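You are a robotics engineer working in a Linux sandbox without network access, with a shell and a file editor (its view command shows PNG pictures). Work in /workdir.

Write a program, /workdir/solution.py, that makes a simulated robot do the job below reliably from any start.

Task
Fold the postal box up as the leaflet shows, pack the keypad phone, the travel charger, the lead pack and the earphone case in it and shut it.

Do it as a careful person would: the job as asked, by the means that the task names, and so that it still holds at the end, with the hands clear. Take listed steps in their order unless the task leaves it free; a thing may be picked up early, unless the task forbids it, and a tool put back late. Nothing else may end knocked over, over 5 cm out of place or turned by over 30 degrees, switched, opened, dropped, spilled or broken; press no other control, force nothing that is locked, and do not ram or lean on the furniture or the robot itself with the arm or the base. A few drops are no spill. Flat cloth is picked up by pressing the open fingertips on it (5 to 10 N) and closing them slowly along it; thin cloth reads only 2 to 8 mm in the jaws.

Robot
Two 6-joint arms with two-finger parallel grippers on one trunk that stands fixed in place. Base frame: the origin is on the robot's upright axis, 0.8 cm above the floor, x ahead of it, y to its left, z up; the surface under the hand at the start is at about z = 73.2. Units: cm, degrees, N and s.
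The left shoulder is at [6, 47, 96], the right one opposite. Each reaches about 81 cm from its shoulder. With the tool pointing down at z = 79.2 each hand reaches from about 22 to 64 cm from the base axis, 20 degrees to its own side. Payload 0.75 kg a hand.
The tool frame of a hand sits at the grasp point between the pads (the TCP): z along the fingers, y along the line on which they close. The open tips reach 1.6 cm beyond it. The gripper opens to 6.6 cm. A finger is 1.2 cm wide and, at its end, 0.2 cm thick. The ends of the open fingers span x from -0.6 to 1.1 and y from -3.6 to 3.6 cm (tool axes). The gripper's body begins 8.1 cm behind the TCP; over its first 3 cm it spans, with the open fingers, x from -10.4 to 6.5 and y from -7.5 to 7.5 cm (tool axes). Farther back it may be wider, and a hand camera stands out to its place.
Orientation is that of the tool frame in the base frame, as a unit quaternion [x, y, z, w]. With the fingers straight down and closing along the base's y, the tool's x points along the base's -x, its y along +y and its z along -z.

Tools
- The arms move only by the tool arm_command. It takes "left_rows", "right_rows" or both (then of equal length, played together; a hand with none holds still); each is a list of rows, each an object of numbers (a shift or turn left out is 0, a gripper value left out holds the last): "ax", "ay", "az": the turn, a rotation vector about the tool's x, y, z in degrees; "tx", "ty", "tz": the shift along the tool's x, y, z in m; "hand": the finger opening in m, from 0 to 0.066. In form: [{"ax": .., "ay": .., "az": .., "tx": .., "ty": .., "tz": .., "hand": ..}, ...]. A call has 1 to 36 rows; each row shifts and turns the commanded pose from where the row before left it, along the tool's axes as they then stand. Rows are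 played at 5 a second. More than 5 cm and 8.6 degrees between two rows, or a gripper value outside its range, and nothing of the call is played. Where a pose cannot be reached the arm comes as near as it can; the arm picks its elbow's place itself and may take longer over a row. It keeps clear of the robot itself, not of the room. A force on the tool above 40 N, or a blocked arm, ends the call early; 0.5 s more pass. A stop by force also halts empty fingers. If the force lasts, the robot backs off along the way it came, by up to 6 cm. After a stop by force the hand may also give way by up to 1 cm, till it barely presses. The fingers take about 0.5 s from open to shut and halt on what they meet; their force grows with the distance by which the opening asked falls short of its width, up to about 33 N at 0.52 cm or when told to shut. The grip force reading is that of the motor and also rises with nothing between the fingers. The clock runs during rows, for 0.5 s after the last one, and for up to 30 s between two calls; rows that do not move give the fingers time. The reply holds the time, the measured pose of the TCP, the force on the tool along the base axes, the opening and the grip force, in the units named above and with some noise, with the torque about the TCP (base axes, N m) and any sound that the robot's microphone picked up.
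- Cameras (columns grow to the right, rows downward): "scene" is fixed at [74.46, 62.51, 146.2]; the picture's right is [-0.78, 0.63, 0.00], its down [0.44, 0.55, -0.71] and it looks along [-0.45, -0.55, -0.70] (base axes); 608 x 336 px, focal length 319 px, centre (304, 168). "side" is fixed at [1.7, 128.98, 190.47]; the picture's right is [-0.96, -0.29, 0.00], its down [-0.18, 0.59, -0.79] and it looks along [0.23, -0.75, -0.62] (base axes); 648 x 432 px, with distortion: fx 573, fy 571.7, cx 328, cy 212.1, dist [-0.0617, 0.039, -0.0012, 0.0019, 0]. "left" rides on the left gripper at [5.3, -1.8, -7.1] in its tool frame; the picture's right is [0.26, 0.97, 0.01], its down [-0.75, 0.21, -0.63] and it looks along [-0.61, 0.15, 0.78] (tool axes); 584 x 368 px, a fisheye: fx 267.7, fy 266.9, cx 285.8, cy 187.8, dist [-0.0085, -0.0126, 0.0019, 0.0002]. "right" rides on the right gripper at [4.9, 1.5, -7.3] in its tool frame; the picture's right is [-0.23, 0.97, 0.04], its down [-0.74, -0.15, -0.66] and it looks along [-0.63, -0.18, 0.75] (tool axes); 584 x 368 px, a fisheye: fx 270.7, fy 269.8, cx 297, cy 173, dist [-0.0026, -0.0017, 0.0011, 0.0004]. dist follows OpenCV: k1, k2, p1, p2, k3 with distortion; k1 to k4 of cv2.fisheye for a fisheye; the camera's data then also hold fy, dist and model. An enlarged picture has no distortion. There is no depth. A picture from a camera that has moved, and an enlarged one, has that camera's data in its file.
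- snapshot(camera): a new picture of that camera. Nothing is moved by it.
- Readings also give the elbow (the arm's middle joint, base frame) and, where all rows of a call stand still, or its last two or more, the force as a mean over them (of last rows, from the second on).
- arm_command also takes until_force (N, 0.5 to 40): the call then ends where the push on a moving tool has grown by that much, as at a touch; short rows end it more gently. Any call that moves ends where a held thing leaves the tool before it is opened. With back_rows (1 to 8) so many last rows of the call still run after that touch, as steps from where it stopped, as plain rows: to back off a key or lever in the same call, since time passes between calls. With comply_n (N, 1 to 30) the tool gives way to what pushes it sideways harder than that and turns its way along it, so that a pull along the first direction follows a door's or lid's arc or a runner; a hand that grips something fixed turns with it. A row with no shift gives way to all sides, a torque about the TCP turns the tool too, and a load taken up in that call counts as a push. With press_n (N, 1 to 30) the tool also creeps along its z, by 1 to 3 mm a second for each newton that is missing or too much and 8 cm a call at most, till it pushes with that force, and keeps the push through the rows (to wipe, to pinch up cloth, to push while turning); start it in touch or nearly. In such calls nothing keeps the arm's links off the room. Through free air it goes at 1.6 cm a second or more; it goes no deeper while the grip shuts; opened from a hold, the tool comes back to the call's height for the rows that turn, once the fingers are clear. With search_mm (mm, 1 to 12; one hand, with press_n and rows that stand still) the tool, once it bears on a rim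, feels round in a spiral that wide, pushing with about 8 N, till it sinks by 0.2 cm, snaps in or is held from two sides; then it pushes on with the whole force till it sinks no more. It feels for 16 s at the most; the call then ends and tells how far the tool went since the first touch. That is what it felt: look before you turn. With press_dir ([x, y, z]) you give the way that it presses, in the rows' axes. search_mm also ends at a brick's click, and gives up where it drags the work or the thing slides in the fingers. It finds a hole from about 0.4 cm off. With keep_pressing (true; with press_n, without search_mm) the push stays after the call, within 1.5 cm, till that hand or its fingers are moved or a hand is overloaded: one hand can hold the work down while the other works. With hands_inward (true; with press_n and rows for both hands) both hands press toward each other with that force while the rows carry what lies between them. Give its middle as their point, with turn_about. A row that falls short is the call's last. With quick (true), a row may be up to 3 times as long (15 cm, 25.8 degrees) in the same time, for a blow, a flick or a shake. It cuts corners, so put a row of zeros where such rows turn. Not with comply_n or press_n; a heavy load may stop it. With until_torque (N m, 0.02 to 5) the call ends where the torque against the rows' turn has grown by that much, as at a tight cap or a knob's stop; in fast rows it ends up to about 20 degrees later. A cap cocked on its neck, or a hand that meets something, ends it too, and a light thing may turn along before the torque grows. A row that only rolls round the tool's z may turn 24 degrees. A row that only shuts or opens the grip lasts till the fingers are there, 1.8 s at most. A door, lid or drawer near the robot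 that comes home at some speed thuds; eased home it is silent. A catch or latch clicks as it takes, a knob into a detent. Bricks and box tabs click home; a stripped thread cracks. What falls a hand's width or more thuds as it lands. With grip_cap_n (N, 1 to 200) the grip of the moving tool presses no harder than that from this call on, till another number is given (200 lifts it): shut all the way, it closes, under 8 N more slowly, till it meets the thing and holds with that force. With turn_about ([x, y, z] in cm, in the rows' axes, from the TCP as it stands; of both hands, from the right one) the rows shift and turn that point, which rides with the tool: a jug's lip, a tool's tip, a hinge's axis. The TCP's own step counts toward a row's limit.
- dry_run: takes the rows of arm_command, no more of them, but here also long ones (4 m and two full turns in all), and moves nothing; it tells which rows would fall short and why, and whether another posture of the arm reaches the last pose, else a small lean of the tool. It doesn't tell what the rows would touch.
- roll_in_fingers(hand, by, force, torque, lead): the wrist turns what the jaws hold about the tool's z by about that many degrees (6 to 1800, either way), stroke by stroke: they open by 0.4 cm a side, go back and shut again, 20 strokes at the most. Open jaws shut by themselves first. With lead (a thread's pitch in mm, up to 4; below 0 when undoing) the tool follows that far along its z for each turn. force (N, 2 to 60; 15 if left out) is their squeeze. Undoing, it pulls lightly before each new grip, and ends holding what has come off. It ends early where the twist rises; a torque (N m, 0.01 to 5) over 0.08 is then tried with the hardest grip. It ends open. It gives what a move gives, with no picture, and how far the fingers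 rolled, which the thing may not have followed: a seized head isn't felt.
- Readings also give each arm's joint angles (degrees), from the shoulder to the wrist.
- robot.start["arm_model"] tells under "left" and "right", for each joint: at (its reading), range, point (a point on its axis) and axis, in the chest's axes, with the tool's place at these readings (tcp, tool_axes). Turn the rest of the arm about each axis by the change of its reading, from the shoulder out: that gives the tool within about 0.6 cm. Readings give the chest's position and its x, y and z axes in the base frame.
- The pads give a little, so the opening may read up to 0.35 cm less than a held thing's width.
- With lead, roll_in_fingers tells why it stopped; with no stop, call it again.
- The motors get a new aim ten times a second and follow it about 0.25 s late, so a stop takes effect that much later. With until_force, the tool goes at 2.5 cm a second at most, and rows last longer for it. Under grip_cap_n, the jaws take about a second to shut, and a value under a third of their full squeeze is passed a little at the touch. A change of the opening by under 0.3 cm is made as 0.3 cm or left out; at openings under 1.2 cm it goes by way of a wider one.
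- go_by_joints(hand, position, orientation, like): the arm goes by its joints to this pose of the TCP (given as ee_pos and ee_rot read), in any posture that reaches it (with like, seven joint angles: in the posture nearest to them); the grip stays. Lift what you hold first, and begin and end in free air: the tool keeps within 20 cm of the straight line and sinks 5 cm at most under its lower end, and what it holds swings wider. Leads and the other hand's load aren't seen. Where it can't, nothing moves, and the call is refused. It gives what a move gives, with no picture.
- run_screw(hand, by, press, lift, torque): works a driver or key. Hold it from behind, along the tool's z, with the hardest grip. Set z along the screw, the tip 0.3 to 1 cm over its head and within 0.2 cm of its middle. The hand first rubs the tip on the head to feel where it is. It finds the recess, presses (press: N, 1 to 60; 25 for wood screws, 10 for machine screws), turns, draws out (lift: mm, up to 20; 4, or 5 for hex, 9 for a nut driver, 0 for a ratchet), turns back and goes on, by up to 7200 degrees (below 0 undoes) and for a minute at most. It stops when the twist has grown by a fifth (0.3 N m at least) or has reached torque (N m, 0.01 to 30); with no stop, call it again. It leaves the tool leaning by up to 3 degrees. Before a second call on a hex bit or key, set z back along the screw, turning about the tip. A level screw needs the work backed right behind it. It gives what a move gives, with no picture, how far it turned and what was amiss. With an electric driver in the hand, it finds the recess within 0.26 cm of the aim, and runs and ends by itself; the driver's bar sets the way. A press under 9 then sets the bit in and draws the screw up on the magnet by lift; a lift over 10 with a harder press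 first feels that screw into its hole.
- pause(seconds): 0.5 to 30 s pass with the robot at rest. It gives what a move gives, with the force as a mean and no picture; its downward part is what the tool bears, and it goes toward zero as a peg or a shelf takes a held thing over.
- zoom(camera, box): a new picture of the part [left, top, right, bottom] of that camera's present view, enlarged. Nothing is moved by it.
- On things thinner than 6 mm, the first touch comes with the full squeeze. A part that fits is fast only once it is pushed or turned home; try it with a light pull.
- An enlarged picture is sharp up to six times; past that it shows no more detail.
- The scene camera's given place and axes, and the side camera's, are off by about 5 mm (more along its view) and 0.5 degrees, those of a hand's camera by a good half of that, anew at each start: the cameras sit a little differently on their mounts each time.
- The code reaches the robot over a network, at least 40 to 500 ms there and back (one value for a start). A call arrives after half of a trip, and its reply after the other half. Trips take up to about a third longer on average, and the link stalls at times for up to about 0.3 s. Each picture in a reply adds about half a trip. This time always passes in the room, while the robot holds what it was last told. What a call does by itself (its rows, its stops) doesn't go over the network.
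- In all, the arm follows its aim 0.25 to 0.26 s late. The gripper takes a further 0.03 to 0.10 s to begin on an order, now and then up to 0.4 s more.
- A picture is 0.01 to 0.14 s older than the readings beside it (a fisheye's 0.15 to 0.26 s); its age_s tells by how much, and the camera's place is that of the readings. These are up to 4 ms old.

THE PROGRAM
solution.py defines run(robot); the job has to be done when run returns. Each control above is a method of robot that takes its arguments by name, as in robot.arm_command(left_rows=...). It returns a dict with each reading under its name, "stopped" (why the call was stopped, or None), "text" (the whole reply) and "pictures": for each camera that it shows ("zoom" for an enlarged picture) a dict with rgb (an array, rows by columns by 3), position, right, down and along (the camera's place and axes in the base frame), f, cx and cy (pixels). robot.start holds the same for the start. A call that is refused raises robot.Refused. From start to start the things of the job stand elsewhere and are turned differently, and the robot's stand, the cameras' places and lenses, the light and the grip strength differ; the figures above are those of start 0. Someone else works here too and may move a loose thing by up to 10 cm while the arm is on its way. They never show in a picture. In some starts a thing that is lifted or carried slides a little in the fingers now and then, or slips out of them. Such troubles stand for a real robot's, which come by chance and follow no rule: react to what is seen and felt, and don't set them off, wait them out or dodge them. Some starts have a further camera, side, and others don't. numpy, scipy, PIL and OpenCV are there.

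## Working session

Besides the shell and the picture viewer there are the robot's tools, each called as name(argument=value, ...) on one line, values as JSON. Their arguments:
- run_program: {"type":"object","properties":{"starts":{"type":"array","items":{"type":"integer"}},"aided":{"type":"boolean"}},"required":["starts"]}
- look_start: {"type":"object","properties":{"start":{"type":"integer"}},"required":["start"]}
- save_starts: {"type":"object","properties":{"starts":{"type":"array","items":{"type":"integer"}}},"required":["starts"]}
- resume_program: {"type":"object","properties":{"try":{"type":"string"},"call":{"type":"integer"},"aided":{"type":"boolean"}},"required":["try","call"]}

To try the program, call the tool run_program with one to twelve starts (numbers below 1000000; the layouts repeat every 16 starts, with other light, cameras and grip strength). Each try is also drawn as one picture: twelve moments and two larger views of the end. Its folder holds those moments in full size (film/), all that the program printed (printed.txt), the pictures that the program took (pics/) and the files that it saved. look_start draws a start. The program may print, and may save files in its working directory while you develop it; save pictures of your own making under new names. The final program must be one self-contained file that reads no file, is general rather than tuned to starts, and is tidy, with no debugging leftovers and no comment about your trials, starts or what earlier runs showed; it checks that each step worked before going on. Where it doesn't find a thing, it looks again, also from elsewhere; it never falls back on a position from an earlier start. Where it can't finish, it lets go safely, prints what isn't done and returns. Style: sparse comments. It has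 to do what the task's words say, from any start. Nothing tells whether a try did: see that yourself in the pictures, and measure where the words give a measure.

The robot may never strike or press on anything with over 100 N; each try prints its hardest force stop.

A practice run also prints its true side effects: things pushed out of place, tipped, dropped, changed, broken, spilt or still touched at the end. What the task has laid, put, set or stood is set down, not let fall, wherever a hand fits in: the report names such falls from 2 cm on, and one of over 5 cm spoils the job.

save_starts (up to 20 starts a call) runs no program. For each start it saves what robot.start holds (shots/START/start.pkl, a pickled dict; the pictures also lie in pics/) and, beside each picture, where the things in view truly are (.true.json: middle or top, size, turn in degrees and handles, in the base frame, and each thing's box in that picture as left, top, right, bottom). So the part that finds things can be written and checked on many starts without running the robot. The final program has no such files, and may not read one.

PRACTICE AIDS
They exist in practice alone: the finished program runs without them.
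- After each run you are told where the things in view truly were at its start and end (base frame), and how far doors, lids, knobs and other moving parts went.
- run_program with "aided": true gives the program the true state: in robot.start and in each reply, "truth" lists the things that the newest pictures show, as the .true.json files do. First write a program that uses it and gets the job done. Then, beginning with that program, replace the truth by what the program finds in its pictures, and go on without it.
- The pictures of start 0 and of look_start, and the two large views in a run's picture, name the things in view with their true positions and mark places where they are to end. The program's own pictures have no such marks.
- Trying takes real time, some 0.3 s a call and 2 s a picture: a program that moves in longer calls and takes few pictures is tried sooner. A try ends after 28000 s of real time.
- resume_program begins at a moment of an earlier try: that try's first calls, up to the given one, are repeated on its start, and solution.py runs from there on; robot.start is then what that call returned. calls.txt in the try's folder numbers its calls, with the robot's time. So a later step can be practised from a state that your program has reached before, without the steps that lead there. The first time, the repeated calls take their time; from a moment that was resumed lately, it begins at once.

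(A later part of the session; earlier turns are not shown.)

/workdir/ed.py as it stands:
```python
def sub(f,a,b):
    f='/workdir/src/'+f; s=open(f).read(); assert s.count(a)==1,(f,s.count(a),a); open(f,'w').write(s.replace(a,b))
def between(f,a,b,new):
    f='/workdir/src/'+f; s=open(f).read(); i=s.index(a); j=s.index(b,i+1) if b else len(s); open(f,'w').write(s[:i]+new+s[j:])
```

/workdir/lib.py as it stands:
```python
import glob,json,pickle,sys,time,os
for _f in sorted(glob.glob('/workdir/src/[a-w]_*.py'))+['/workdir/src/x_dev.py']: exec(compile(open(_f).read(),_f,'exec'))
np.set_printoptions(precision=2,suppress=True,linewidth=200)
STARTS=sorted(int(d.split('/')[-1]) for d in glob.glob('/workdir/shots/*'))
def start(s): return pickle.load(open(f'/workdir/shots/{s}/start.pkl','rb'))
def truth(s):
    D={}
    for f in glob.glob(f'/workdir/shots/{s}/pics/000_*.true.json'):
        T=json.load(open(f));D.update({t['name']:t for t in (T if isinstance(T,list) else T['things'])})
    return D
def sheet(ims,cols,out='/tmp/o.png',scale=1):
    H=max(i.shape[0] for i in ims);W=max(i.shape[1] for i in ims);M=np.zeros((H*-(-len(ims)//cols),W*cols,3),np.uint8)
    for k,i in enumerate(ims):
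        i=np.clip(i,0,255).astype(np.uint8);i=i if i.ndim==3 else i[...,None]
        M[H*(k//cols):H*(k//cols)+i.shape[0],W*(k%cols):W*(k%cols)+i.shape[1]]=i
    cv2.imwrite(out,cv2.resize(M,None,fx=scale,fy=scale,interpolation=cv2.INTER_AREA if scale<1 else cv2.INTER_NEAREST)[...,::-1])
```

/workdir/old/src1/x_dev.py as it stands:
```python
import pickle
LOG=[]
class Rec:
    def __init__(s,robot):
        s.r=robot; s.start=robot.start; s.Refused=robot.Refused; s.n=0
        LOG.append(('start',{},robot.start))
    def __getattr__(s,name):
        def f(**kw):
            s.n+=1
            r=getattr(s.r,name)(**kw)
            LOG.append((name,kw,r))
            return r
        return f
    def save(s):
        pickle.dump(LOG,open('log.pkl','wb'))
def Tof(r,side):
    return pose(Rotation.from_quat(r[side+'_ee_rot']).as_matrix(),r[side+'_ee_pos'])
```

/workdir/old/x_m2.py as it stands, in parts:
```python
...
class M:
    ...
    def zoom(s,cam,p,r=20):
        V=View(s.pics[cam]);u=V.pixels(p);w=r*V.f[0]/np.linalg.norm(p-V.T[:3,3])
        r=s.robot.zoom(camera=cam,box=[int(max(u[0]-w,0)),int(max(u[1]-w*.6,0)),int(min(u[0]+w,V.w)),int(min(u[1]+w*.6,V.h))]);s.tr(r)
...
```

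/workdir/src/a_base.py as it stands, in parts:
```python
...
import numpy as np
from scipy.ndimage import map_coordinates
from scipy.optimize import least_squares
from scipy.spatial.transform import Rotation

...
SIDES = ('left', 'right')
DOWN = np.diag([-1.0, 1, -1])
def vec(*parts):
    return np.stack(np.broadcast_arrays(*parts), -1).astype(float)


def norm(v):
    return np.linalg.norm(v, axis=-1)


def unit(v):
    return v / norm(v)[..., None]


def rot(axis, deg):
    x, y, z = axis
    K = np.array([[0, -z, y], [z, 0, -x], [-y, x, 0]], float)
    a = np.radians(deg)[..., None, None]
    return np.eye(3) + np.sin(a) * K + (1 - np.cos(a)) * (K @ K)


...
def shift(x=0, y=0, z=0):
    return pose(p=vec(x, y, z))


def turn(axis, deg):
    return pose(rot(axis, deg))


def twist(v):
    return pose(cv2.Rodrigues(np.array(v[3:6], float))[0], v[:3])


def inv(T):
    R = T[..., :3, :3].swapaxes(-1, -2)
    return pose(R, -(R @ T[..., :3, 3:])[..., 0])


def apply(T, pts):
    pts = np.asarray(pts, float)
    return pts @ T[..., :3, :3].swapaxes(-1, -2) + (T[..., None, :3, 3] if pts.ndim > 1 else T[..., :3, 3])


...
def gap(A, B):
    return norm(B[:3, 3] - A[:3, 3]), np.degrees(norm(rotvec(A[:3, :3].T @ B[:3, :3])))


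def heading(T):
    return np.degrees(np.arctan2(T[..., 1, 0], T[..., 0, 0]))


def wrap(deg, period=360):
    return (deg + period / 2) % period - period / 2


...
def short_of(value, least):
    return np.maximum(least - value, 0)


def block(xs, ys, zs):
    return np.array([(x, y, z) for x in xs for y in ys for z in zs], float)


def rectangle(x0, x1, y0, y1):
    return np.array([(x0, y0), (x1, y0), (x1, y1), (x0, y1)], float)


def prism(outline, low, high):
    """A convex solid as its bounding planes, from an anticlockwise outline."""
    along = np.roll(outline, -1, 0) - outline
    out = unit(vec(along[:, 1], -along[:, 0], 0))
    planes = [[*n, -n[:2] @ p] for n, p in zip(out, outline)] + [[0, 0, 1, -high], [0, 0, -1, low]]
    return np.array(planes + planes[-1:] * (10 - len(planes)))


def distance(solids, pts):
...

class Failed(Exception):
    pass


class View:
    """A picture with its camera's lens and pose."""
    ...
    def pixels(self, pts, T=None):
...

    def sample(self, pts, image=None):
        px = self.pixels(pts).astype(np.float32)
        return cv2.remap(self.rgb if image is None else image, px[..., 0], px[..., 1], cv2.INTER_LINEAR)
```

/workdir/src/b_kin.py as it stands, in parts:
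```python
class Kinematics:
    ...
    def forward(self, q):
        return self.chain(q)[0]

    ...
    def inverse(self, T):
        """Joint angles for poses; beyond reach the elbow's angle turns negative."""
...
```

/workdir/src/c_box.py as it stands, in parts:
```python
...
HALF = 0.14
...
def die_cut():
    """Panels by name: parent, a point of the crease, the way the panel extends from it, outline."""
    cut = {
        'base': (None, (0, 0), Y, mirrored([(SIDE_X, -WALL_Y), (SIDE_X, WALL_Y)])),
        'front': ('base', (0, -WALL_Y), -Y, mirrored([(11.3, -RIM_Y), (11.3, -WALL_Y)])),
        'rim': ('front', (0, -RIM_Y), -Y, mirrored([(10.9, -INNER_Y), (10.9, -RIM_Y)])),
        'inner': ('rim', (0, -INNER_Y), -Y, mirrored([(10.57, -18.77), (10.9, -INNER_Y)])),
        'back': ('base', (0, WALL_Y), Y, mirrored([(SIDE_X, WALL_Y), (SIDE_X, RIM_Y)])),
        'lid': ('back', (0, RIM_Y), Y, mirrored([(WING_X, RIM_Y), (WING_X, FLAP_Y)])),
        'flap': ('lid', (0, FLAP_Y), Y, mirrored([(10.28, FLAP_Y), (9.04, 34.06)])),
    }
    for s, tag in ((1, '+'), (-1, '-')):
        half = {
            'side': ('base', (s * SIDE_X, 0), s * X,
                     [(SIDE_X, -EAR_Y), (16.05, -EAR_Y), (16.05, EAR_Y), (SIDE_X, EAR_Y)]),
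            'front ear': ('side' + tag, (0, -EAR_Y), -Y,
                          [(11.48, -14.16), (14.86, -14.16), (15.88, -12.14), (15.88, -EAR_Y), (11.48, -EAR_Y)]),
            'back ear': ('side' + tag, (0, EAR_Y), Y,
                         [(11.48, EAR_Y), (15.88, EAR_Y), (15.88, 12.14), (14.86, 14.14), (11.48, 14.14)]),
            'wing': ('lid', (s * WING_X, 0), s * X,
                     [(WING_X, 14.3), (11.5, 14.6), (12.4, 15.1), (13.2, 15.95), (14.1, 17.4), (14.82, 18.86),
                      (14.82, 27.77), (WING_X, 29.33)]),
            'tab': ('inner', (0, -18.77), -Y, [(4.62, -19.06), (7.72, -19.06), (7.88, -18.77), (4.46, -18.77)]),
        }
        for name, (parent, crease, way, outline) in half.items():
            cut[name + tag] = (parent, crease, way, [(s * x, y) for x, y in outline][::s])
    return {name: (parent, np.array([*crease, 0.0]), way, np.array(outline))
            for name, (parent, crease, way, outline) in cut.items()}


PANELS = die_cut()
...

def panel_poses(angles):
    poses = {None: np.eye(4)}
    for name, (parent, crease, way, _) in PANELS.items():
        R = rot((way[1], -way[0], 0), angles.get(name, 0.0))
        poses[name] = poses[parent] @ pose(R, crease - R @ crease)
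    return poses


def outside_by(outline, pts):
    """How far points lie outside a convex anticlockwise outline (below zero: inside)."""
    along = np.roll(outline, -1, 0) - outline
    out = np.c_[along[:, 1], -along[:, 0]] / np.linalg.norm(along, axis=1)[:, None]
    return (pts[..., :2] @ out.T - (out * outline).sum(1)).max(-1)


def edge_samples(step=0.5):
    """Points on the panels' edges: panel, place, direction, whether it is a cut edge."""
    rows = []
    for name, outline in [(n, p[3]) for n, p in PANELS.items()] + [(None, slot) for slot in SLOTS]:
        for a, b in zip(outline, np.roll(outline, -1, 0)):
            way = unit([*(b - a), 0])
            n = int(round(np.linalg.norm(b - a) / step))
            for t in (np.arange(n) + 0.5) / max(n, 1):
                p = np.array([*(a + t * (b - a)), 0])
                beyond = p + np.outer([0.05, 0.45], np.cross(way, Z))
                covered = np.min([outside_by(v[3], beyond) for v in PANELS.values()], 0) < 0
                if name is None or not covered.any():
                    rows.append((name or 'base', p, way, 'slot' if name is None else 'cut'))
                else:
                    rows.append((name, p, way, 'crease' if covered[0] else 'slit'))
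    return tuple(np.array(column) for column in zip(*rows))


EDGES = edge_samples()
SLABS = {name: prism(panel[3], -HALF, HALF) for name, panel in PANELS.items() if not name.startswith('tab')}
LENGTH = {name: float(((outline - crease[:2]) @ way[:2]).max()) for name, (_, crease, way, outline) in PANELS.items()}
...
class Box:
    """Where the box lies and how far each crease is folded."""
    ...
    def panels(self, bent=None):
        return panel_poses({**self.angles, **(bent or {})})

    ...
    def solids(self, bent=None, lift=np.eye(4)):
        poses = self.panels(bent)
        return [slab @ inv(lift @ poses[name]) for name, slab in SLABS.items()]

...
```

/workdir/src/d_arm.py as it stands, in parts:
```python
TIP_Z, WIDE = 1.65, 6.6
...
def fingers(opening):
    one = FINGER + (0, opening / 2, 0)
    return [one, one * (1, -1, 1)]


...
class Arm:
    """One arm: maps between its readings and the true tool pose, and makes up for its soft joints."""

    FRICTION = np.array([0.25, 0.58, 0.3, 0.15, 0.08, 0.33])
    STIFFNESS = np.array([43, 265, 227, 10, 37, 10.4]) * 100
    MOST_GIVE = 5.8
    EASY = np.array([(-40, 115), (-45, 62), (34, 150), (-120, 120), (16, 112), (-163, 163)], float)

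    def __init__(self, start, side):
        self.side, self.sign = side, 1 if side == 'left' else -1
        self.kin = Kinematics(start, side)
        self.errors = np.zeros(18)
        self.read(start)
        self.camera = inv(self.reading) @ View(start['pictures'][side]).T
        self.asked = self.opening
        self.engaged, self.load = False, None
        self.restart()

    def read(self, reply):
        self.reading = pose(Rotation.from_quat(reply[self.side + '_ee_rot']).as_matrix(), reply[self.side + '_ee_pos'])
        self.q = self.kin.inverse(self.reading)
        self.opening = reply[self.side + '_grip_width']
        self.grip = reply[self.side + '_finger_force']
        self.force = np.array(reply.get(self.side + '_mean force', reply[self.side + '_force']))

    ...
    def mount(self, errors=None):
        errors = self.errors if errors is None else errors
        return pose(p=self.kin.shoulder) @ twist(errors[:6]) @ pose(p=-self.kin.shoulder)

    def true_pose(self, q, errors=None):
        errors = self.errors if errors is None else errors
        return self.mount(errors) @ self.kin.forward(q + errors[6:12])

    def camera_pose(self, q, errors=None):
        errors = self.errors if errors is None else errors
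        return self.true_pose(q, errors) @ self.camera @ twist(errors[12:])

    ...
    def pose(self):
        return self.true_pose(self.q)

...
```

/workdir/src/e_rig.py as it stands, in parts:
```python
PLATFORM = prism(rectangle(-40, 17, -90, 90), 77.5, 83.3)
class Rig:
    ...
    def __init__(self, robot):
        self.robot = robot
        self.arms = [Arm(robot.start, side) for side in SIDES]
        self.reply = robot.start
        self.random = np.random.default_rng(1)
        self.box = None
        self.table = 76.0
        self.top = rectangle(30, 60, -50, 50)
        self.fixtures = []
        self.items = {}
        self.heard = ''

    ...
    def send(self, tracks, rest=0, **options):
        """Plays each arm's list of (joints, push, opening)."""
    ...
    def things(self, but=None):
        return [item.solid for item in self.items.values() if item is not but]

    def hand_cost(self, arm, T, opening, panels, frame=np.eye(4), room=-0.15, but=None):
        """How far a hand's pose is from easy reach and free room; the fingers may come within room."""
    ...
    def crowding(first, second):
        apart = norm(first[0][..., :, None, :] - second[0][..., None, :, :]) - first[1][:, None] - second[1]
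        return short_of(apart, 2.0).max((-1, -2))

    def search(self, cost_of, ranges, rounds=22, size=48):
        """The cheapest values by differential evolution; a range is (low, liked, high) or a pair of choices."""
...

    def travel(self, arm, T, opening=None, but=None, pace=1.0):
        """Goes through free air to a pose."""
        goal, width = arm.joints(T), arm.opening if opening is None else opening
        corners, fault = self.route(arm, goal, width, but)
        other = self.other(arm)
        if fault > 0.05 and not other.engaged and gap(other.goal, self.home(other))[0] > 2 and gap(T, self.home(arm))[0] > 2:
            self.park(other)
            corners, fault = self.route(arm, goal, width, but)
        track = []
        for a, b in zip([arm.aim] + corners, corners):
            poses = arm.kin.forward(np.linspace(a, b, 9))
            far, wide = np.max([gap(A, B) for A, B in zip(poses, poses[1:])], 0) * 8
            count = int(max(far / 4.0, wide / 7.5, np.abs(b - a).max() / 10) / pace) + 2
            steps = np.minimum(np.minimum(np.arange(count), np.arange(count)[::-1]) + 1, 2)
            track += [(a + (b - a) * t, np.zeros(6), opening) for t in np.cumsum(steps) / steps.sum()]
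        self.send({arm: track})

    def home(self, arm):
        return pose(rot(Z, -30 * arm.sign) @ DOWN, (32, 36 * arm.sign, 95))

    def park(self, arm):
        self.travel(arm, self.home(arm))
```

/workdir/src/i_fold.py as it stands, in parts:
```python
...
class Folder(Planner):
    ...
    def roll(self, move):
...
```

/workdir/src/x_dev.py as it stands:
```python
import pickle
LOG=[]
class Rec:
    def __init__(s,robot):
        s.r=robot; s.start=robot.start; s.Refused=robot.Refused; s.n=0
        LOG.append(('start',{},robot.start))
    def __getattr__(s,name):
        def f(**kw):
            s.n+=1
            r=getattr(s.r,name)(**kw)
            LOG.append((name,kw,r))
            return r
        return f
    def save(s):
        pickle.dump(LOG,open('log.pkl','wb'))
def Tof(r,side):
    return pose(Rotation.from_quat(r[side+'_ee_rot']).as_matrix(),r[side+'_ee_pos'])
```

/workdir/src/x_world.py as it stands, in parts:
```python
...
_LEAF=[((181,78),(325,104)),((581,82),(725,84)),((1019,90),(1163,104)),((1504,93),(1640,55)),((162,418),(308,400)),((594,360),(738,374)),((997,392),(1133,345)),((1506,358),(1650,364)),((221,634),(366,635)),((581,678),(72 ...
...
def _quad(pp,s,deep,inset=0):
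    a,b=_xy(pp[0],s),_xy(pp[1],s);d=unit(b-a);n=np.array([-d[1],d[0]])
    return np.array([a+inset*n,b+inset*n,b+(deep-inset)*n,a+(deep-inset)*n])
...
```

```bash
cd /workdir && cp -r src old/src2 && cat > /tmp/e.py <<'E'
import sys;sys.path.insert(0,'/workdir')
from ed import *
sub('a_base.py',"    return pose(cv2.Rodrigues(np.array(v[3:6], float))[0], v[:3])","    return pose(Rotation.from_rotvec(np.array(v[..., 3:6])).as_matrix(), v[..., :3])")
sub('a_base.py',"from scipy.ndimage import map_coordinates\nfrom scipy.optimize import least_squares\n","")
sub('x_dev.py',"import pickle\n","import pickle\nfrom scipy.optimize import least_squares\n")
sub('a_base.py',"class Failed(Exception):",'''def blocked(solids, eye, rays, far):
    """Whether rays from a point run into a solid within their lengths."""
    planes = np.asarray(solids, np.float32).swapaxes(0, 1)
    rate = planes[..., :3] @ rays.T.astype(np.float32) + np.float32(1e-9)
    at = -(planes @ np.float32([*eye, 1]))[..., None] / rate
    return (np.where(rate < 0, at, 0).max(0) < np.where(rate > 0, at, far).min(0).clip(None, far)).any(0)


class Failed(Exception):''')
between('a_base.py',"    def sample(self, pts",None,'''
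def sample(image, px):
    grid = np.float32(px).reshape(len(px), -1, 2)
    return cv2.remap(image, grid, None, cv2.INTER_LINEAR).reshape(px.shape[:-1] + image.shape[2:])
''')
between('c_box.py',"def edge_samples","SLABS =",'''def edge_samples(step=0.6):
    """Points on the panels' edges: panel, place, direction, and whether the dark flutes show there."""
    rows = []
    for index, (_, _, _, outline) in enumerate(PANELS.values()):
        for a, b in zip(outline, np.roll(outline, -1, 0)):
            way, count = unit(vec(*(b - a), 0)), int(round(norm(b - a) / step))
            for t in (np.arange(count) + 0.5) / count:
                p = vec(*(a + t * (b - a)), 0)
                cut = min(outside_by(panel[3], p + 0.05 * np.cross(way, Z)) for panel in PANELS.values()) > 0
                rows.append((index, p, way, cut and abs(way[1]) > 0.7))
    return SimpleNamespace(**dict(zip(('panel', 'point', 'way', 'fluted'), map(np.array, zip(*rows)))))


def face_samples():
    grid = block(np.arange(-15.5, 16), np.arange(-18.5, 34), [0])[::3]
    inside = np.array([outside_by(panel[3], grid) < 0 for panel in PANELS.values()])
    return SimpleNamespace(panel=inside.argmax(0)[inside.any(0)], point=grid[inside.any(0)])


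def carried(frames, points):
    return (frames[..., :3, :3] @ points[..., None])[..., 0] + frames[..., :3, 3]


EDGES, FACES = edge_samples(), face_samples()
''')
sub('c_box.py',"""            'tab': ('inner', (0, -18.77), -Y, [(4.62, -19.06), (7.72, -19.06), (7.88, -18.77), (4.46, -18.77)]),\n""","")
sub('c_box.py'," if not name.startswith('tab')","")
between('c_box.py',"SLOTS =","\n\ndef panel_poses","")
between('c_box.py',"def panel_poses","def outside_by",'''def panel_poses(angles):
    poses = {}
    for name, (parent, crease, way, _) in PANELS.items():
        R = rot((way[1], -way[0], 0), angles[name])
        poses[name] = poses.get(parent, np.eye(4)) @ pose(R, crease - R @ crease)
    return poses


def stacked(poses):
    return np.stack(np.broadcast_arrays(*poses.values()), -3)


''')
sub('d_arm.py',"errors[:6]) @","errors) @")
sub('d_arm.py',"forward(q + errors[6:12])","forward(q + errors[..., 6:12])")
sub('d_arm.py',"twist(errors[12:])","twist(errors[..., 12:])")
sub('d_arm.py',"    MOST_GIVE = 5.8\n","    MOST_GIVE = 5.8\n    SPREAD = np.repeat((0.4, 0.006, 0.7, 2.0, 0.35, 0.005), 3)\n")
sub('d_arm.py',"        self.errors = np.zeros(18)\n","        self.errors, self.gains = np.zeros(18), np.ones(3)\n")
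E
python /tmp/e.py
cat > src/f_sight.py <<'E'


CARD_TINT = np.array([1.19, 1.0, 0.7])
FLAT = dict.fromkeys(PANELS, 0.0)


class Stand:
    """A camera that is fixed in the room."""

    SPREAD = np.array([0.5, 0.5, 1.0, 0.009, 0.009, 0.009])

    def __init__(self, start, side):
        self.side, self.view = side, View(start['pictures'][side])
        self.errors, self.gains = np.zeros(6), np.ones(3)

    def camera_pose(self, q, errors):
        return self.view.T @ twist(errors)


class Sight(View):
    """A picture, with where the arms were in it."""

    def __init__(self, pic, camera, arms):
        super().__init__(pic)
        self.camera, self.q = camera, None
        self.open = np.zeros((self.h, self.w), np.float32)
        self.open[3:-3, 3:-3] = 1
        balls = [np.c_[arm.balls(arm.q, arm.opening)][-13 * (arm is camera):] for arm in arms]
        self.balls = np.vstack(balls) + (0, 0, 0, 0.6)
        if camera in arms:
            self.q = camera.kin.inverse(self.T @ inv(camera.camera))
            cv2.circle(self.open, (self.w // 2, self.h // 2), int(0.47 * self.w) + 100, 0, 200)
            for finger in fingers(camera.opening):
                outline = cv2.convexHull(np.int32(self.pixels(finger, camera.camera @ twist(camera.errors[12:]))))
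                cv2.fillConvexPoly(self.open, outline, 0)
                cv2.polylines(self.open, [outline], True, 0, 24)
        self.develop()

    def develop(self):
        self.T = self.camera.camera_pose(self.q, self.camera.errors)
        self.colour = cv2.GaussianBlur(np.float32(self.rgb * self.camera.gains), (0, 0), 0.7)
        red, green, blue = cv2.split(cv2.GaussianBlur(self.colour, (0, 0), 1.0))
        self.card = np.clip(20 * (red - blue) / (red + green + blue + 30) - 1.1, 0, 1) * (red < 1.7 * green) * (red > green)
        self.tone = self.colour[..., 0] - 0.5 * self.colour[..., 2]

    def sees(self, pts, solids):
        eye = self.T[:3, 3]
        rays, far = unit(pts - eye), norm(pts - eye)
        centres = self.balls[:, :3] - eye
        along = np.clip(rays @ centres.T, 0, far[:, None])
        behind_arm = (norm(centres) ** 2 - along * (2 * rays @ centres.T - along) < self.balls[:, 3] ** 2).any(1)
        return (sample(self.open, self.pixels(pts)) > 0.99) & ~behind_arm & ~blocked(solids, eye, rays, far - 0.45)

    def edges(self, box, others, reach, bent=None, chosen=slice(None)):
        """Seeks the card's outline and its dark cut edges within reach of where they should be."""
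        index = np.arange(len(EDGES.panel))[chosen]
        frames, eye = (box.place @ stacked(box.panels(bent)))[EDGES.panel[index]], self.T[:3, 3]
        pts, normal, fluted = carried(frames, EDGES.point[index]), frames[:, :3, 2], EDGES.fluted[index]
        way = carried(frames, EDGES.point[index] + EDGES.way[index]) - pts
        ray, out = unit(pts - eye), np.cross(way, normal)
        across = unit(np.cross(way, ray))
        face, band = -(ray * normal).sum(1), -(ray * out).sum(1)
        across *= np.where((across * out).sum(1) < 0, -1, 1)[:, None]
        lift = HALF * np.sign(face) * np.where(band < 0, 1, fluted - 1.0)
        scale, slabs = self.f[0] / norm(pts - eye), box.solids(bent, box.place)
        beyond = pts + across * np.maximum(0.45, 3.5 / scale)[:, None]
        outline = ~blocked(slabs, eye, unit(beyond - eye), 999)
        width = 2 * HALF * abs((across * normal).sum(1)) * scale * (band > 0)
        due = (outline | fluted & (width > 0.8)) & self.sees(pts + normal * HALF * np.sign(face)[:, None], slabs + others)
        if not due.any():
            return None
        index, lift, pts, normal, way, across, scale, outline, width = (
            a[due] for a in (index, lift, pts, normal, way, across, scale, outline, width))
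        pts = pts + normal * lift[:, None]
        px = self.pixels(pts)
        tangent, outward = self.pixels(pts + 0.2 * way) - px, unit(self.pixels(pts + 0.1 * across) - px)[:, None]
        steps = np.linspace(-1, 1, 31)
        span = np.maximum(reach * scale, 2.5)[:, None, None] * outward
        line, side = px[:, None] + span * steps[:, None], (1.5 + width / 2)[:, None, None] * outward
        inner, middle, outer = (sum(sample(self.tone, line + k * side + t * tangent[:, None]) for t in (-1, 0, 1)) for k in (-1, 0, 1))
        within, without = (sample(self.card, line + k * (side + 2 * outward)) for k in (-1, 1))
        strength = np.where(outline[:, None], abs(inner - outer), 2 * (np.minimum(inner, outer) - middle)) / (inner.max(1)[:, None] + 30)
        rows, peaks = np.arange(len(px)), (strength >= np.roll(strength, 1, 1)) & (strength > np.roll(strength, -1, 1))
        merit = strength * peaks * within * np.where(outline[:, None], 1 - without, without) * (1 - 0.5 * steps ** 2)
        best = merit[:, 1:-1].argmax(1) + 1
        before, top, after = (strength[rows, best + k] for k in (-1, 0, 1))
        step = steps[best] + np.clip((after - before) / np.maximum(2 * top - before - after, 1e-6), -1, 1) / 30
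        spot = px + span[:, 0] * step[:, None]
        plane = unit(np.cross(self.rays(spot, np.eye(4)), self.rays(spot + unit(tangent), np.eye(4))))
        return SimpleNamespace(sight=self, panel=EDGES.panel[index], point=EDGES.point[index] + lift[:, None] * Z, plane=plane,
                               found=merit[rows, best] > 0.14, blur=np.hypot(0.6 / scale, 0.03 + reach / 8), px=px, spot=spot)
E
cat > src/h_watch.py <<'E'


class Watcher(Planner):
    """Finds the box in the pictures and keeps track of it."""

    JITTER = np.repeat((0.04, 0.0008), 3)

    def __init__(self, robot):
        super().__init__(robot)
        self.stands = [Stand(robot.start, name) for name in robot.start['pictures'] if name not in SIDES]

    def snap(self, camera):
        return Sight(self.robot.snapshot(camera=camera.side)['pictures'][camera.side], camera, self.arms)

    def enlarge(self, stand, pts):
        view = stand.view
        px = view.pixels(pts, stand.camera_pose(None, stand.errors))
        low = np.clip(px.min(0) - 10, 0, (view.w - 60, view.h - 40))
        high = np.clip(px.max(0) + 10, low + (60, 40), (view.w, view.h))
        reply = self.robot.zoom(camera=stand.side, box=[int(v) for v in (*low, *high)])
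        return Sight(reply['pictures']['zoom'], stand, self.arms)

    def matches(self, sights, reach, *more):
        others = [PLATFORM] + self.fixtures + self.things()
        return [match for match in (sight.edges(self.box, others, reach, *more) for sight in sights) if match]

    def find(self, sights, far, yaws):
        """Lays the box where it covers the most card."""
        start, pts = self.box.place, carried(stacked(self.box.panels())[FACES.panel], FACES.point)
        masks = [cv2.GaussianBlur(sight.card * sight.open, (0, 0), 0.6 * sight.f[0] / norm(sight.T[:3, 3] - start[:3, 3])) for sight in sights]
        middle = shift(*pts.mean(0)[:2])

        def place(p):
            return shift(p.dx, p.dy) @ start @ middle @ turn(Z, p.yaw) @ inv(middle)

        def cost(p):
            return -100 * sum(sample(mask, sight.pixels(apply(place(p), pts))).mean(1) for sight, mask in zip(sights, masks))

        options = [self.search(cost, dict(dx=(-far, 0, far), dy=(-far, 0, far), yaw=yaw), 16, 24) for yaw in yaws]
        self.box.place = place(min(options, key=lambda best: best.score))

    def fit(self, sights, spreads, reaches):
        """Adjusts the box's place, creases and cameras, each within its spread, till the edges lie on those seen."""
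        box = self.box
        spreads = {**spreads, **dict.fromkeys(sights, self.JITTER)}
        state = {'place': np.r_[box.place[:3, 3], heading(box.place)], **box.angles, **dict.fromkeys(sights, np.zeros(6)),
                 **{camera: camera.errors for camera in self.arms + self.stands}}
        ends = np.cumsum([np.size(spread) for spread in spreads.values()])
        slots = {key: np.arange(end - np.size(spread), end).reshape(np.shape(spread)) for (key, spread), end in zip(spreads.items(), ends)}
        x = np.zeros(ends[-1])
        for camera in set(self.arms + self.stands) & set(spreads):
            x[slots[camera]], state[camera] = camera.errors / spreads[camera], 0

        def value(key, x):
            return state[key] + x[..., slots[key]] * spreads[key] if key in slots else state[key]

        def place(x):
            return pose(rot(Z, value('place', x)[..., 3]), value('place', x)[..., :3])

        def misses(match, x):
            sight = match.sight
            eye = sight.camera.camera_pose(sight.q, value(sight.camera, x)) @ twist(value(sight, x))
            frames = (inv(eye) @ place(x))[..., None, :, :] @ stacked(panel_poses({name: value(name, x) for name in PANELS}))
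            return (carried(frames[:, match.panel], match.point) * match.plane).sum(-1) * match.found / match.blur

        for reach in reaches:
            parts = []
            for match in self.matches(sights, reach):
                used = np.hstack([slots[key] for key in ('place', *PANELS, match.sight, match.sight.camera) if key in slots])
                miss = misses(match, np.vstack([x, x + 0.002 * np.eye(len(x))[used]]))
                parts.append((used, x[used], miss[0], (miss[1:] - miss[0]) / 0.002))
            for loose in (4, 2, 1, 1):
                known, pull = np.eye(len(x)), x.copy()
                for used, then, miss, slope in parts:
                    miss = miss + (x[used] - then) @ slope
                    weighted = slope * 0.3 / (1 + (miss / loose / 2) ** 2) ** 2
                    known[np.ix_(used, used)] += weighted @ slope.T
                    pull[used] += weighted @ miss
                x = x - np.linalg.solve(known, pull)
            box.place = place(x)
            box.angles = {name: float(value(name, x)) for name in PANELS}
            for sight in sights:
                sight.camera.errors = value(sight.camera, x)
                sight.T = sight.camera.camera_pose(sight.q, sight.camera.errors) @ twist(value(sight, x))
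        doubt = np.sqrt(np.diag(np.linalg.inv(known)))
        return {key: doubt[slot] * spreads[key] for key, slot in slots.items()}

    def agreement(self, sights):
        found = np.concatenate([np.zeros(10)] + [match.found for match in self.matches(sights, 0.25)])
        return found.mean()

    def balance(self, sights, pts, tint, ranks):
        """Takes the colour cast out of each camera by the darker or the brighter of these points."""
        for camera in {sight.camera for sight in sights}:
            seen = np.vstack([sample(sight.rgb, sight.pixels(pts))[sight.sees(pts, [PLATFORM])] for sight in sights if sight.camera is camera])
            if len(seen) > 40:
                low, high = np.percentile(seen.sum(1), ranks)
                gains = tint / (np.median(seen[(seen.sum(1) >= low) & (seen.sum(1) <= high)], 0) + 1)
                camera.gains = gains / gains.mean()
        for sight in sights:
            sight.develop()

    def calibrate(self, sights, reaches):
        self.fit(sights, {'place': np.array([5, 5, 2, 10]), **{sight.camera: sight.camera.SPREAD for sight in sights}}, reaches)
        self.table = self.box.place[2, 3] - HALF

    def find_blank(self, sights):
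        self.box = Box(shift(42, 0, self.table))
        self.balance(sights, block(np.arange(28, 62, 2), np.arange(-48, 49, 2), [self.table]), np.array([0.97, 1, 1.03]), (10, 40))
        self.find(sights, 25, [(yaw - 50, yaw, yaw + 50) for yaw in range(0, 360, 90)])
        self.balance(sights, apply(self.box.place, FACES.point), CARD_TINT, (40, 85))
        self.calibrate(sights, (4, 4, 3, 2, 1.5, 1, 0.6, 0.4))
E
sed -i 's/self.table = 76.0/self.table = 74.0/' src/e_rig.py
cat > /tmp/t.py <<'E'
exec(open('/workdir/lib.py').read())
def overlay(J,S,reach=.3):
    ims=[]
    for s in S:
        im=np.clip(s.colour*1.3,0,255).astype(np.uint8);im[s.open<.5]//=2
        for m in J.matches([s],reach):
            for p,f in zip(m.px,m.found): cv2.circle(im,tuple(np.int32(p*16)),12,(0,255,0) if f else (255,0,0),-1,cv2.LINE_AA,4)
        ims.append(im)
    return ims
ims=[]
for s in [int(a) for a in sys.argv[1:]] or STARTS:
    d=start(s);b=truth(s)['postal box'];t=time.time()
    J=Watcher(SimpleNamespace(start=d));J.stands=J.stands[:1];S=[Sight(d['pictures'][c.side],c,J.arms) for c in J.stands+J.arms]
    J.find_blank(S);P=J.box.place
    print(s,(P[:3,3]-b['centre']).round(1),'%.0f'%wrap(heading(P)-b['yaw']),' '.join('%.2f'%J.agreement([x]) for x in S),'%.1fs'%(time.time()-t),end=' | ')
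    ims+=overlay(J,S)
sheet(ims[:9],3)
E
python /tmp/t.py; sed -n '/^def overlay/,/return ims/p' /tmp/t.py >> lib.py
```

```text
0 [-0.7 -0.  -0.1] -1 0.78 0.89 0.87 0.3s | 1 [ 0.1 -0.1  0.2] 0 0.95 0.81 0.88 0.3s | 2 [-0.3  0.3  0.3] -0 0.89 0.88 0.84 0.3s | 3 [-0.2  0.6  0.3] -1 0.71 0.67 0.70 0.3s | 4 [-0.2 -0.4  0.1] 0 0.88 0.90 0.79 0.3s | 5 [ 0.1 -0.  -0. ] -0 0.93 0.88 0.89 0.3s | 6 [-0.1  0.1 -0.2] -0 0.93 0.84 0.89 0.4s | 7 [-0.1 -0.3 -0.6] -0 0.87 0.83 0.81 0.3s | 8 [0.4 0.3 0.4] -0 0.83 0.56 0.74 0.3s | 9 [-0.3  0.3  0.1] 0 0.76 0.90 0.83 0.3s | 10 [-0.5  0.2 -0.1] 0 0.78 0.83 0.78 0.3s | 11 [-0.   0.1  0.1] -1 0.80 0.87 0.88 0.4s | 12 [ 0.1  0.5 -0.2] -1 0.72 0.59 0.84 0.3s | 13 [ 0.3 -0.5  0. ] 0 0.73 0.88 0.88 0.3s | 14 [ 0.3 -0.3  0.3] -0 0.93 0.84 0.82 0.3s | 15 [-0.1  0.   0. ] 0 0.89 0.68 0.82 0.4s | 16 [-0.2 -0.2  0.4] -1 0.76 0.85 0.83 0.3s | 17 [-0.2 -0.3  0.1] -0 0.93 0.88 0.86 0.4s | 18 [-0.5 -0.6  0.1] -1 0.79 0.87 0.85 0.3s | 19 [ -0.  -16.   -0.5] -179 0.39 0.68 0.45 0.3s | 20 [ 0.5 -0.4  0.1] 0 0.90 0.86 0.87 0.3s | 21 [0.1 0.2 0.1] -0 0.92 0.87 0.90 0.3s | 22 [-0.2  0.2 -0.2] -0 0.91 0.86 0.90 0.4s | 23 [-0.3 -0.3 -0.2] -1 0.83 0.60 0.73 0.4s | 24 [ 0.   0.1 -0.2] -0 0.68 0.56 0.57 0.4s | 25 [  5.9 -16.9   0.2] 178 0.70 0.58 0.52 0.3s | 26 [-0.1  0.   0.2] -0 0.79 0.85 0.89 0.3s | 27 [0.2 0.6 0.1] -1 0.76 0.83 0.85 0.3s | 28 [ 0.   0.1 -0.1] -1 0.81 0.81 0.78 0.3s | 29 [-0.2 -0.3  0.8] 0 0.68 0.56 0.87 0.4s | 30 [ 0.2 -0.3 -0.1] -0 0.93 0.86 0.85 0.3s | 31 [0.  0.3 0.2] -0 0.70 0.83 0.74 0.4s | 32 [-0.4 -0.2  0.3] -0 0.77 0.88 0.84 0.4s | 33 [-0.3 -0.1 -0.1] -0 0.91 0.86 0.89 0.4s | 34 [-0.4 -0.1  0.3] -0 0.85 0.89 0.79 0.4s | 35 [ -1.6 -15.9   0.3] 177 0.44 0.65 0.26 0.4s | 36 [ 1.5 -0.3  0.6] 1 0.86 0.88 0.22 0.4s | 37 [ 0.7 -0.1  0.4] -0 0.90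 0.85 0.89 0.4s | 38 [-0.7  0.2 -0.1] -1 0.73 0.85 0.90 0.3s | 39 [-0.1 -0.4 -0.2] -0 0.85 0.74 0.90 0.4s | 48 [ 0.1 -0.1 -0.3] -1 0.89 0.89 0.89 0.3s | 49 [-0.2 -0.3  0.4] -0 0.91 0.75 0.89 0.4s | 50 [-0.3  0.4 -0.1] 0 0.90 0.87 0.55 0.3s | 51 [  0.6 -15.9   0.4] -180 0.41 0.70 0.47 0.4s | 52 [ 0.2 -0.3  0.1] 0 0.89 0.90 0.86 0.3s | 53 [-0.1  0.4  0.4] -1 0.94 0.86 0.88 0.4s | 54 [-0.3  0.4 -0.2] -0 0.90 0.90 0.89 0.4s | 55 [-0.3  0.2 -0.1] -0 0.78 0.58 0.82 0.4s | 56 [0.4 0.4 0.4] -0 0.86 0.84 0.87 0.3s | 57 [-0.1  0.7  0.5] -0 0.85 0.79 0.75 0.4s | 58 [ -0.  -15.2   1.6] 178 0.64 0.48 0.49 0.4s | 59 [0.2 0.5 0.3] -0 0.83 0.87 0.88 0.4s | 60 [-0.2  0.2  0.3] -1 0.79 0.74 0.90 0.4s | 61 [ 0.1 -0.2  0.7] 0 0.77 0.87 0.87 0.4s | 62 [0.3 0.  0.5] -0 0.91 0.86 0.87 0.3s | 63 [0.2 0.  0.3] 0 0.77 0.86 0.72 0.4s | 
```

View /tmp/o.png

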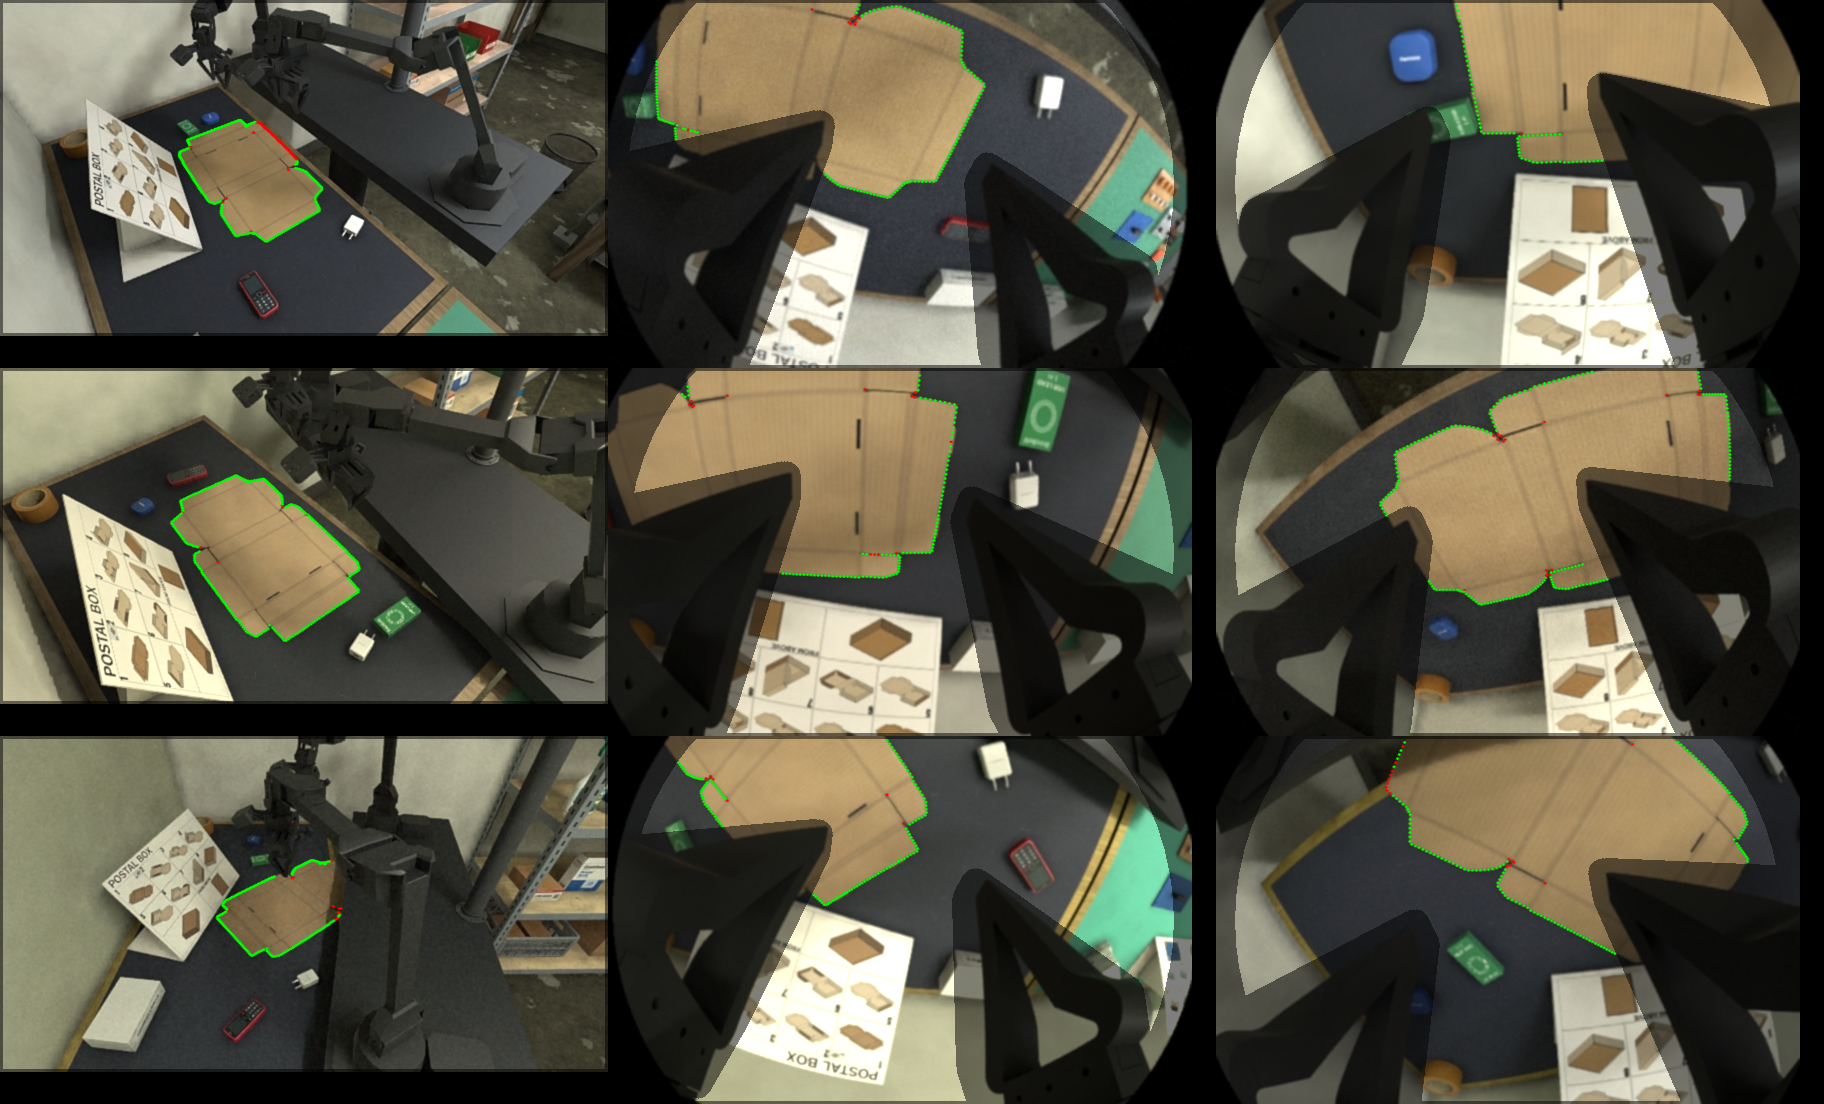

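```bash
cd /workdir && cat > /tmp/e.py <<'E'
import sys;sys.path.insert(0,'/workdir')
from ed import *
sub('f_sight.py',"int(0.47 * self.w)","int(0.485 * self.w)")
sub('f_sight.py',"FLAT = dict.fromkeys(PANELS, 0.0)\n","")
sub('f_sight.py',"        self.tone = self.colour[..., 0] - 0.5 * self.colour[..., 2]\n","""        self.tone = self.colour[..., 0] - 0.5 * self.colour[..., 2]
        self.pale = np.float32(self.colour.min(2) > 20 + 1.7 * np.percentile(green[self.open > 0], 15)) * (1 - self.card)

    def softened(self, mask, size, at):
        return cv2.GaussianBlur(mask * self.open, (0, 0), size * self.f[0] / norm(self.T[:3, 3] - at))
""")
between('h_watch.py',"    def find(self","    def fit(",'''    def guesses(self, sights, far, yaws):
        """For each range of turns, the place where the box covers the most card."""
        start, pts = self.box.place, carried(stacked(self.box.panels())[FACES.panel], FACES.point)
        masks, middle = [sight.softened(sight.card, 0.6, start[:3, 3]) for sight in sights], shift(*pts.mean(0)[:2])

        def place(p):
            return shift(p.dx, p.dy) @ start @ middle @ turn(Z, p.yaw) @ inv(middle)

        def cost(p):
            return -100 * sum(sample(mask, sight.pixels(apply(place(p), pts))).mean(1) for sight, mask in zip(sights, masks))

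        return [place(self.search(cost, dict(dx=(-far, 0, far), dy=(-far, 0, far), yaw=yaw), 18, 30)) for yaw in yaws]

''')
between('h_watch.py',"    def balance",None,'')
E
python /tmp/e.py; sed -i '$d' src/h_watch.py
cat > src/h_x_survey.py <<'E'


TENT_WIDTH, TENT_DEPTH, TENT_HEIGHT = 42.4, 19.3, 26.5


class Surveyor(Watcher):
    """Gets to know the table, and uses the flat blank as a target for measuring the arms' and cameras' errors."""

    def balance(self, sights, pts, tint, ranks):
        """Takes the colour cast out of each camera by the darker or the brighter of these points."""
        for camera in {sight.camera for sight in sights}:
            seen = np.vstack([sample(sight.rgb, sight.pixels(pts))[sight.sees(pts, [PLATFORM])]
                              for sight in sights if sight.camera is camera])
            if len(seen) > 40:
                low, high = np.percentile(seen.sum(1), ranks)
                gains = tint / (np.median(seen[(seen.sum(1) >= low) & (seen.sum(1) <= high)], 0) + 1)
                camera.gains = gains / gains.mean()
        for sight in sights:
            sight.develop()

    def calibrate(self, sights, reaches):
        self.fit(sights, {'place': np.array([5, 5, 2, 10]), **{sight.camera: sight.camera.SPREAD for sight in sights}}, reaches)
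        self.table = self.box.place[2, 3] - HALF
        return self.agreement(sights)

    def find_blank(self, sights):
        def attempt(place):
            self.box.place = place
            for sight in sights:
                sight.camera.errors = 0 * sight.camera.SPREAD
            self.balance(sights, apply(place, FACES.point), CARD_TINT, (40, 85))
            return self.calibrate(sights, (4, 4, 3, 2, 1.5, 1, 0.6, 0.4))

        self.box = Box(shift(42, 0, self.table))
        self.balance(sights, block(np.arange(28, 62, 2), np.arange(-48, 49, 2), [self.table]), np.array([0.97, 1, 1.03]), (10, 40))
        return attempt(max(self.guesses(sights, 25, [(yaw - 50, yaw, yaw + 50) for yaw in range(0, 360, 90)]), key=attempt))

    def find_leaflet(self, sights):
        """The leaflet is a white tent that stands on the dark mat."""
        across = np.linspace(-0.48, 0.48, 15) * TENT_WIDTH
        face = np.array([(t * TENT_DEPTH / 2, y, t * TENT_HEIGHT) for t in (0.03, 0.1, 0.3, 0.6) for y in across])
        around = np.vstack([block((-1, -3), across, [0]), block((0, 2, 4), np.r_[across[[0, -1]] * 1.1, across[[0, -1]] * 1.2], [0])])
        masks = [sight.softened(2 * sight.pale + sight.card - 1, 0.7, (60, 0, self.table)) for sight in sights]

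        def place(p):
            return shift(p.x, p.y, self.table) @ turn(Z, p.yaw)

        def cost(p):
            return sum(sign * sample(mask, sight.pixels(apply(place(p), pts))).sum(1)
                       for sight, mask in zip(sights, masks) for sign, pts in ((-1, face), (1.5, around)))

        foot = place(min((self.search(cost, dict(x=(45, 62, 85), y=(-30, 0, 30), yaw=(-40, 0, 40))) for _ in range(3)), key=lambda p: p.score))
        self.fixtures = [prism(rectangle(inset, TENT_DEPTH - inset, -TENT_WIDTH / 2, TENT_WIDTH / 2), -1, top * TENT_HEIGHT) @ inv(foot)
                         for inset, top in ((0, 0.3), (2.9, 0.63), (6, 1))]
        self.foot = foot

    def viewpoints(self, arm, target, near, far, count=600):
        """Free poses, as joint angles, from which the hand's camera has the target just beyond the fingers."""
        draw = self.random.uniform
        R = rot(Z, draw(-180, 180, count)) @ rot(X, 52 * draw(0, 1, count) ** 0.7) @ rot(Z, draw(-180, 180, count)) @ DOWN
        T = pose(R, target + draw(-3, 3, (count, 3)) * (1, 1, 0)) @ shift(z=-draw(near, far, count)) @ turn(X, -12) @ inv(arm.camera)
        cost, q = self.hand_cost(arm, T, WIDE, self.box.solids(None, self.box.place), room=4)
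        other, balls = self.other(arm), arm.balls(q, WIDE)
        cost += self.crowding(balls, other.balls(other.aim, other.opening)) + short_of(-T[:, 2, 2], 0.45)
        cost += short_of(distance(self.fixtures + [PLATFORM], balls[0][:, :-7]) - balls[1][:-7], 3).max(1)
        return q[cost == 0]

    def look_from(self, arm, q):
        self.travel(arm, arm.true_pose(q), WIDE, rest=2)
        return self.snap(arm)

    def tour(self, arm, count=12):
        """Pictures of the blank with the joints in as many different positions as may be."""
        options = self.viewpoints(arm, apply(self.box.place, 7.5 * Y) + 8 * arm.sign * Y, 24, 36, 1500)
        chosen, sights = [arm.aim], []
        for _ in range(count):
            chosen.append(options[norm((options[:, None] - chosen) / options.std(0)).min(1).argmax()])
        while len(chosen) > 1:
            chosen = sorted(chosen[1:], key=lambda q: gap(arm.goal, arm.true_pose(q))[1] + np.abs(q - arm.aim).max())
            sights.append(self.look_from(arm, chosen[0]))
        self.park(arm)
        return sights
E
cat > /tmp/e.py <<'E'
import sys;sys.path.insert(0,'/workdir')
from ed import *
sub('e_rig.py',"but=None, pace=1.0):","but=None, pace=1.0, rest=0):")
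sub('e_rig.py',"        self.send({arm: track})","        self.send({arm: track}, rest)")
sub('e_rig.py',"self.travel(arm, self.home(arm))","self.travel(arm, self.home(arm), WIDE, rest=1)")
E
python /tmp/e.py
cat > /tmp/t.py <<'E'
exec(open('/workdir/lib.py').read());exec(open('/workdir/src/x_world.py').read())
ims=[]
for s in [int(a) for a in sys.argv[1:]] or STARTS:
    d=start(s);b=truth(s)['postal box'];t=time.time()
    J=Surveyor(SimpleNamespace(start=d));J.stands=J.stands[:1];S=[Sight(d['pictures'][c.side],c,J.arms) for c in J.stands+J.arms]
    a=J.find_blank(S);P=J.box.place;J.find_leaflet(S)
    Q=_quad(_LEAF[s%16],s%16,19.3)[:2];e=apply(inv(J.foot),vec(*Q.T,0))
    print(s,'%.1f'%norm(P[:3,3]-b['centre']),'%.2f'%a,e[:,0].round(1),e[:,1].mean().round(1),end=' | ')
E
python /tmp/t.py
```

```text
0 0.7 0.86 [0.2 0.8] -0.4 | 1 0.3 0.93 [-0.5 -0.5] -1.6 | 2 0.5 0.91 [1.8 1.2] -0.5 | 3 0.7 0.72 [ 0.3 -1.8] -0.3 | 4 0.5 0.91 [ 0.4 -0.4] 0.1 | 5 0.1 0.93 [-0.6 -1.6] -1.5 | 6 0.3 0.92 [-0.4 -1.2] 0.9 | 7 0.6 0.88 [0.7 1.3] 0.6 | 8 0.5 0.76 [1.3 1.9] -2.0 | 9 0.5 0.85 [0.7 0.5] -0.7 | 10 0.6 0.83 [ 1.6 -0.1] 0.9 | 11 0.2 0.87 [-0.5  0.5] -0.9 | 12 0.5 0.72 [0.4 0.2] 0.4 | 13 0.6 0.86 [0.4 5.6] -0.5 | 14 0.5 0.91 [-1.2 -0.7] 0.2 | 15 0.1 0.82 [-0.5 -1.7] -0.7 | 16 0.5 0.83 [-0.1  0.2] -0.2 | 17 0.3 0.92 [-0.5 -0.2] -1.3 | 18 0.8 0.85 [2.1 0.9] 0.2 | 19 0.4 0.83 [ 0.8 -0.8] 1.4 | 20 0.7 0.92 [-0.3 -0.5] 0.2 | 21 0.3 0.93 [-0.6 -1.8] -1.3 | 22 0.3 0.92 [-0.8 -1.4] 0.6 | 23 0.5 0.76 [0.7 1.8] 0.9 | 24 0.2 0.62 [1.6 2.2] -2.0 | 25 0.4 0.87 [ 0.1 -0.1] 0.1 | 26 0.2 0.87 [ 1.1 -0.1] 1.0 | 27 0.7 0.83 [-0.6  0.5] -1.5 | 28 0.2 0.83 [0.5 0.5] 0.8 | 29 0.4 0.72 [0.8 5.6] -1.2 | 30 0.5 0.92 [-1.1 -0.9] -0.4 | 31 0.3 0.78 [-0.5 -1.4] -0.8 | 32 0.6 0.85 [0.5 0.3] -0.3 | 33 0.3 0.92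 [ 0. -0.] -1.7 | 34 0.5 0.88 [2.  1.1] -0.2 | 35 0.8 0.63 [ 0.9 -1.4] 0.1 | 36 1.7 0.78 [-1.2 -1.9] 0.2 | 37 0.8 0.92 [-1.1 -2.1] -1.2 | 38 0.7 0.84 [-0.2 -1.7] 0.5 | 39 0.5 0.86 [0.3 1. ] 0.9 | 48 0.3 0.93 [-0.5  0. ] -0.3 | 49 0.6 0.92 [-0.4 -0.2] -1.1 | 50 0.7 0.91 [2.4 1.3] -0.3 | 51 0.5 0.86 [ 0.6 -1.8] -0.0 | 52 0.4 0.92 [ 0.1 -0.7] 0.3 | 53 0.6 0.93 [-0.3 -1.1] -1.6 | 54 0.6 0.93 [-0.9 -1.3] 0.4 | 55 0.4 0.73 [0.9 1.4] -0.0 | 56 0.8 0.88 [1.3 1.7] -2.2 | 57 0.9 0.84 [0.6 0.3] -0.2 | 58 0.4 0.83 [1.1 0.3] 0.9 | 59 0.6 0.88 [-0.3  0.4] -1.3 | 60 0.4 0.83 [0.8 0.4] 0.5 | 61 0.8 0.85 [0.7 5.7] -0.8 | 62 0.6 0.91 [-1.2 -0.3] -0.1 | 63 0.4 0.80 [-0.7 -1.9] -0.8 | 
```

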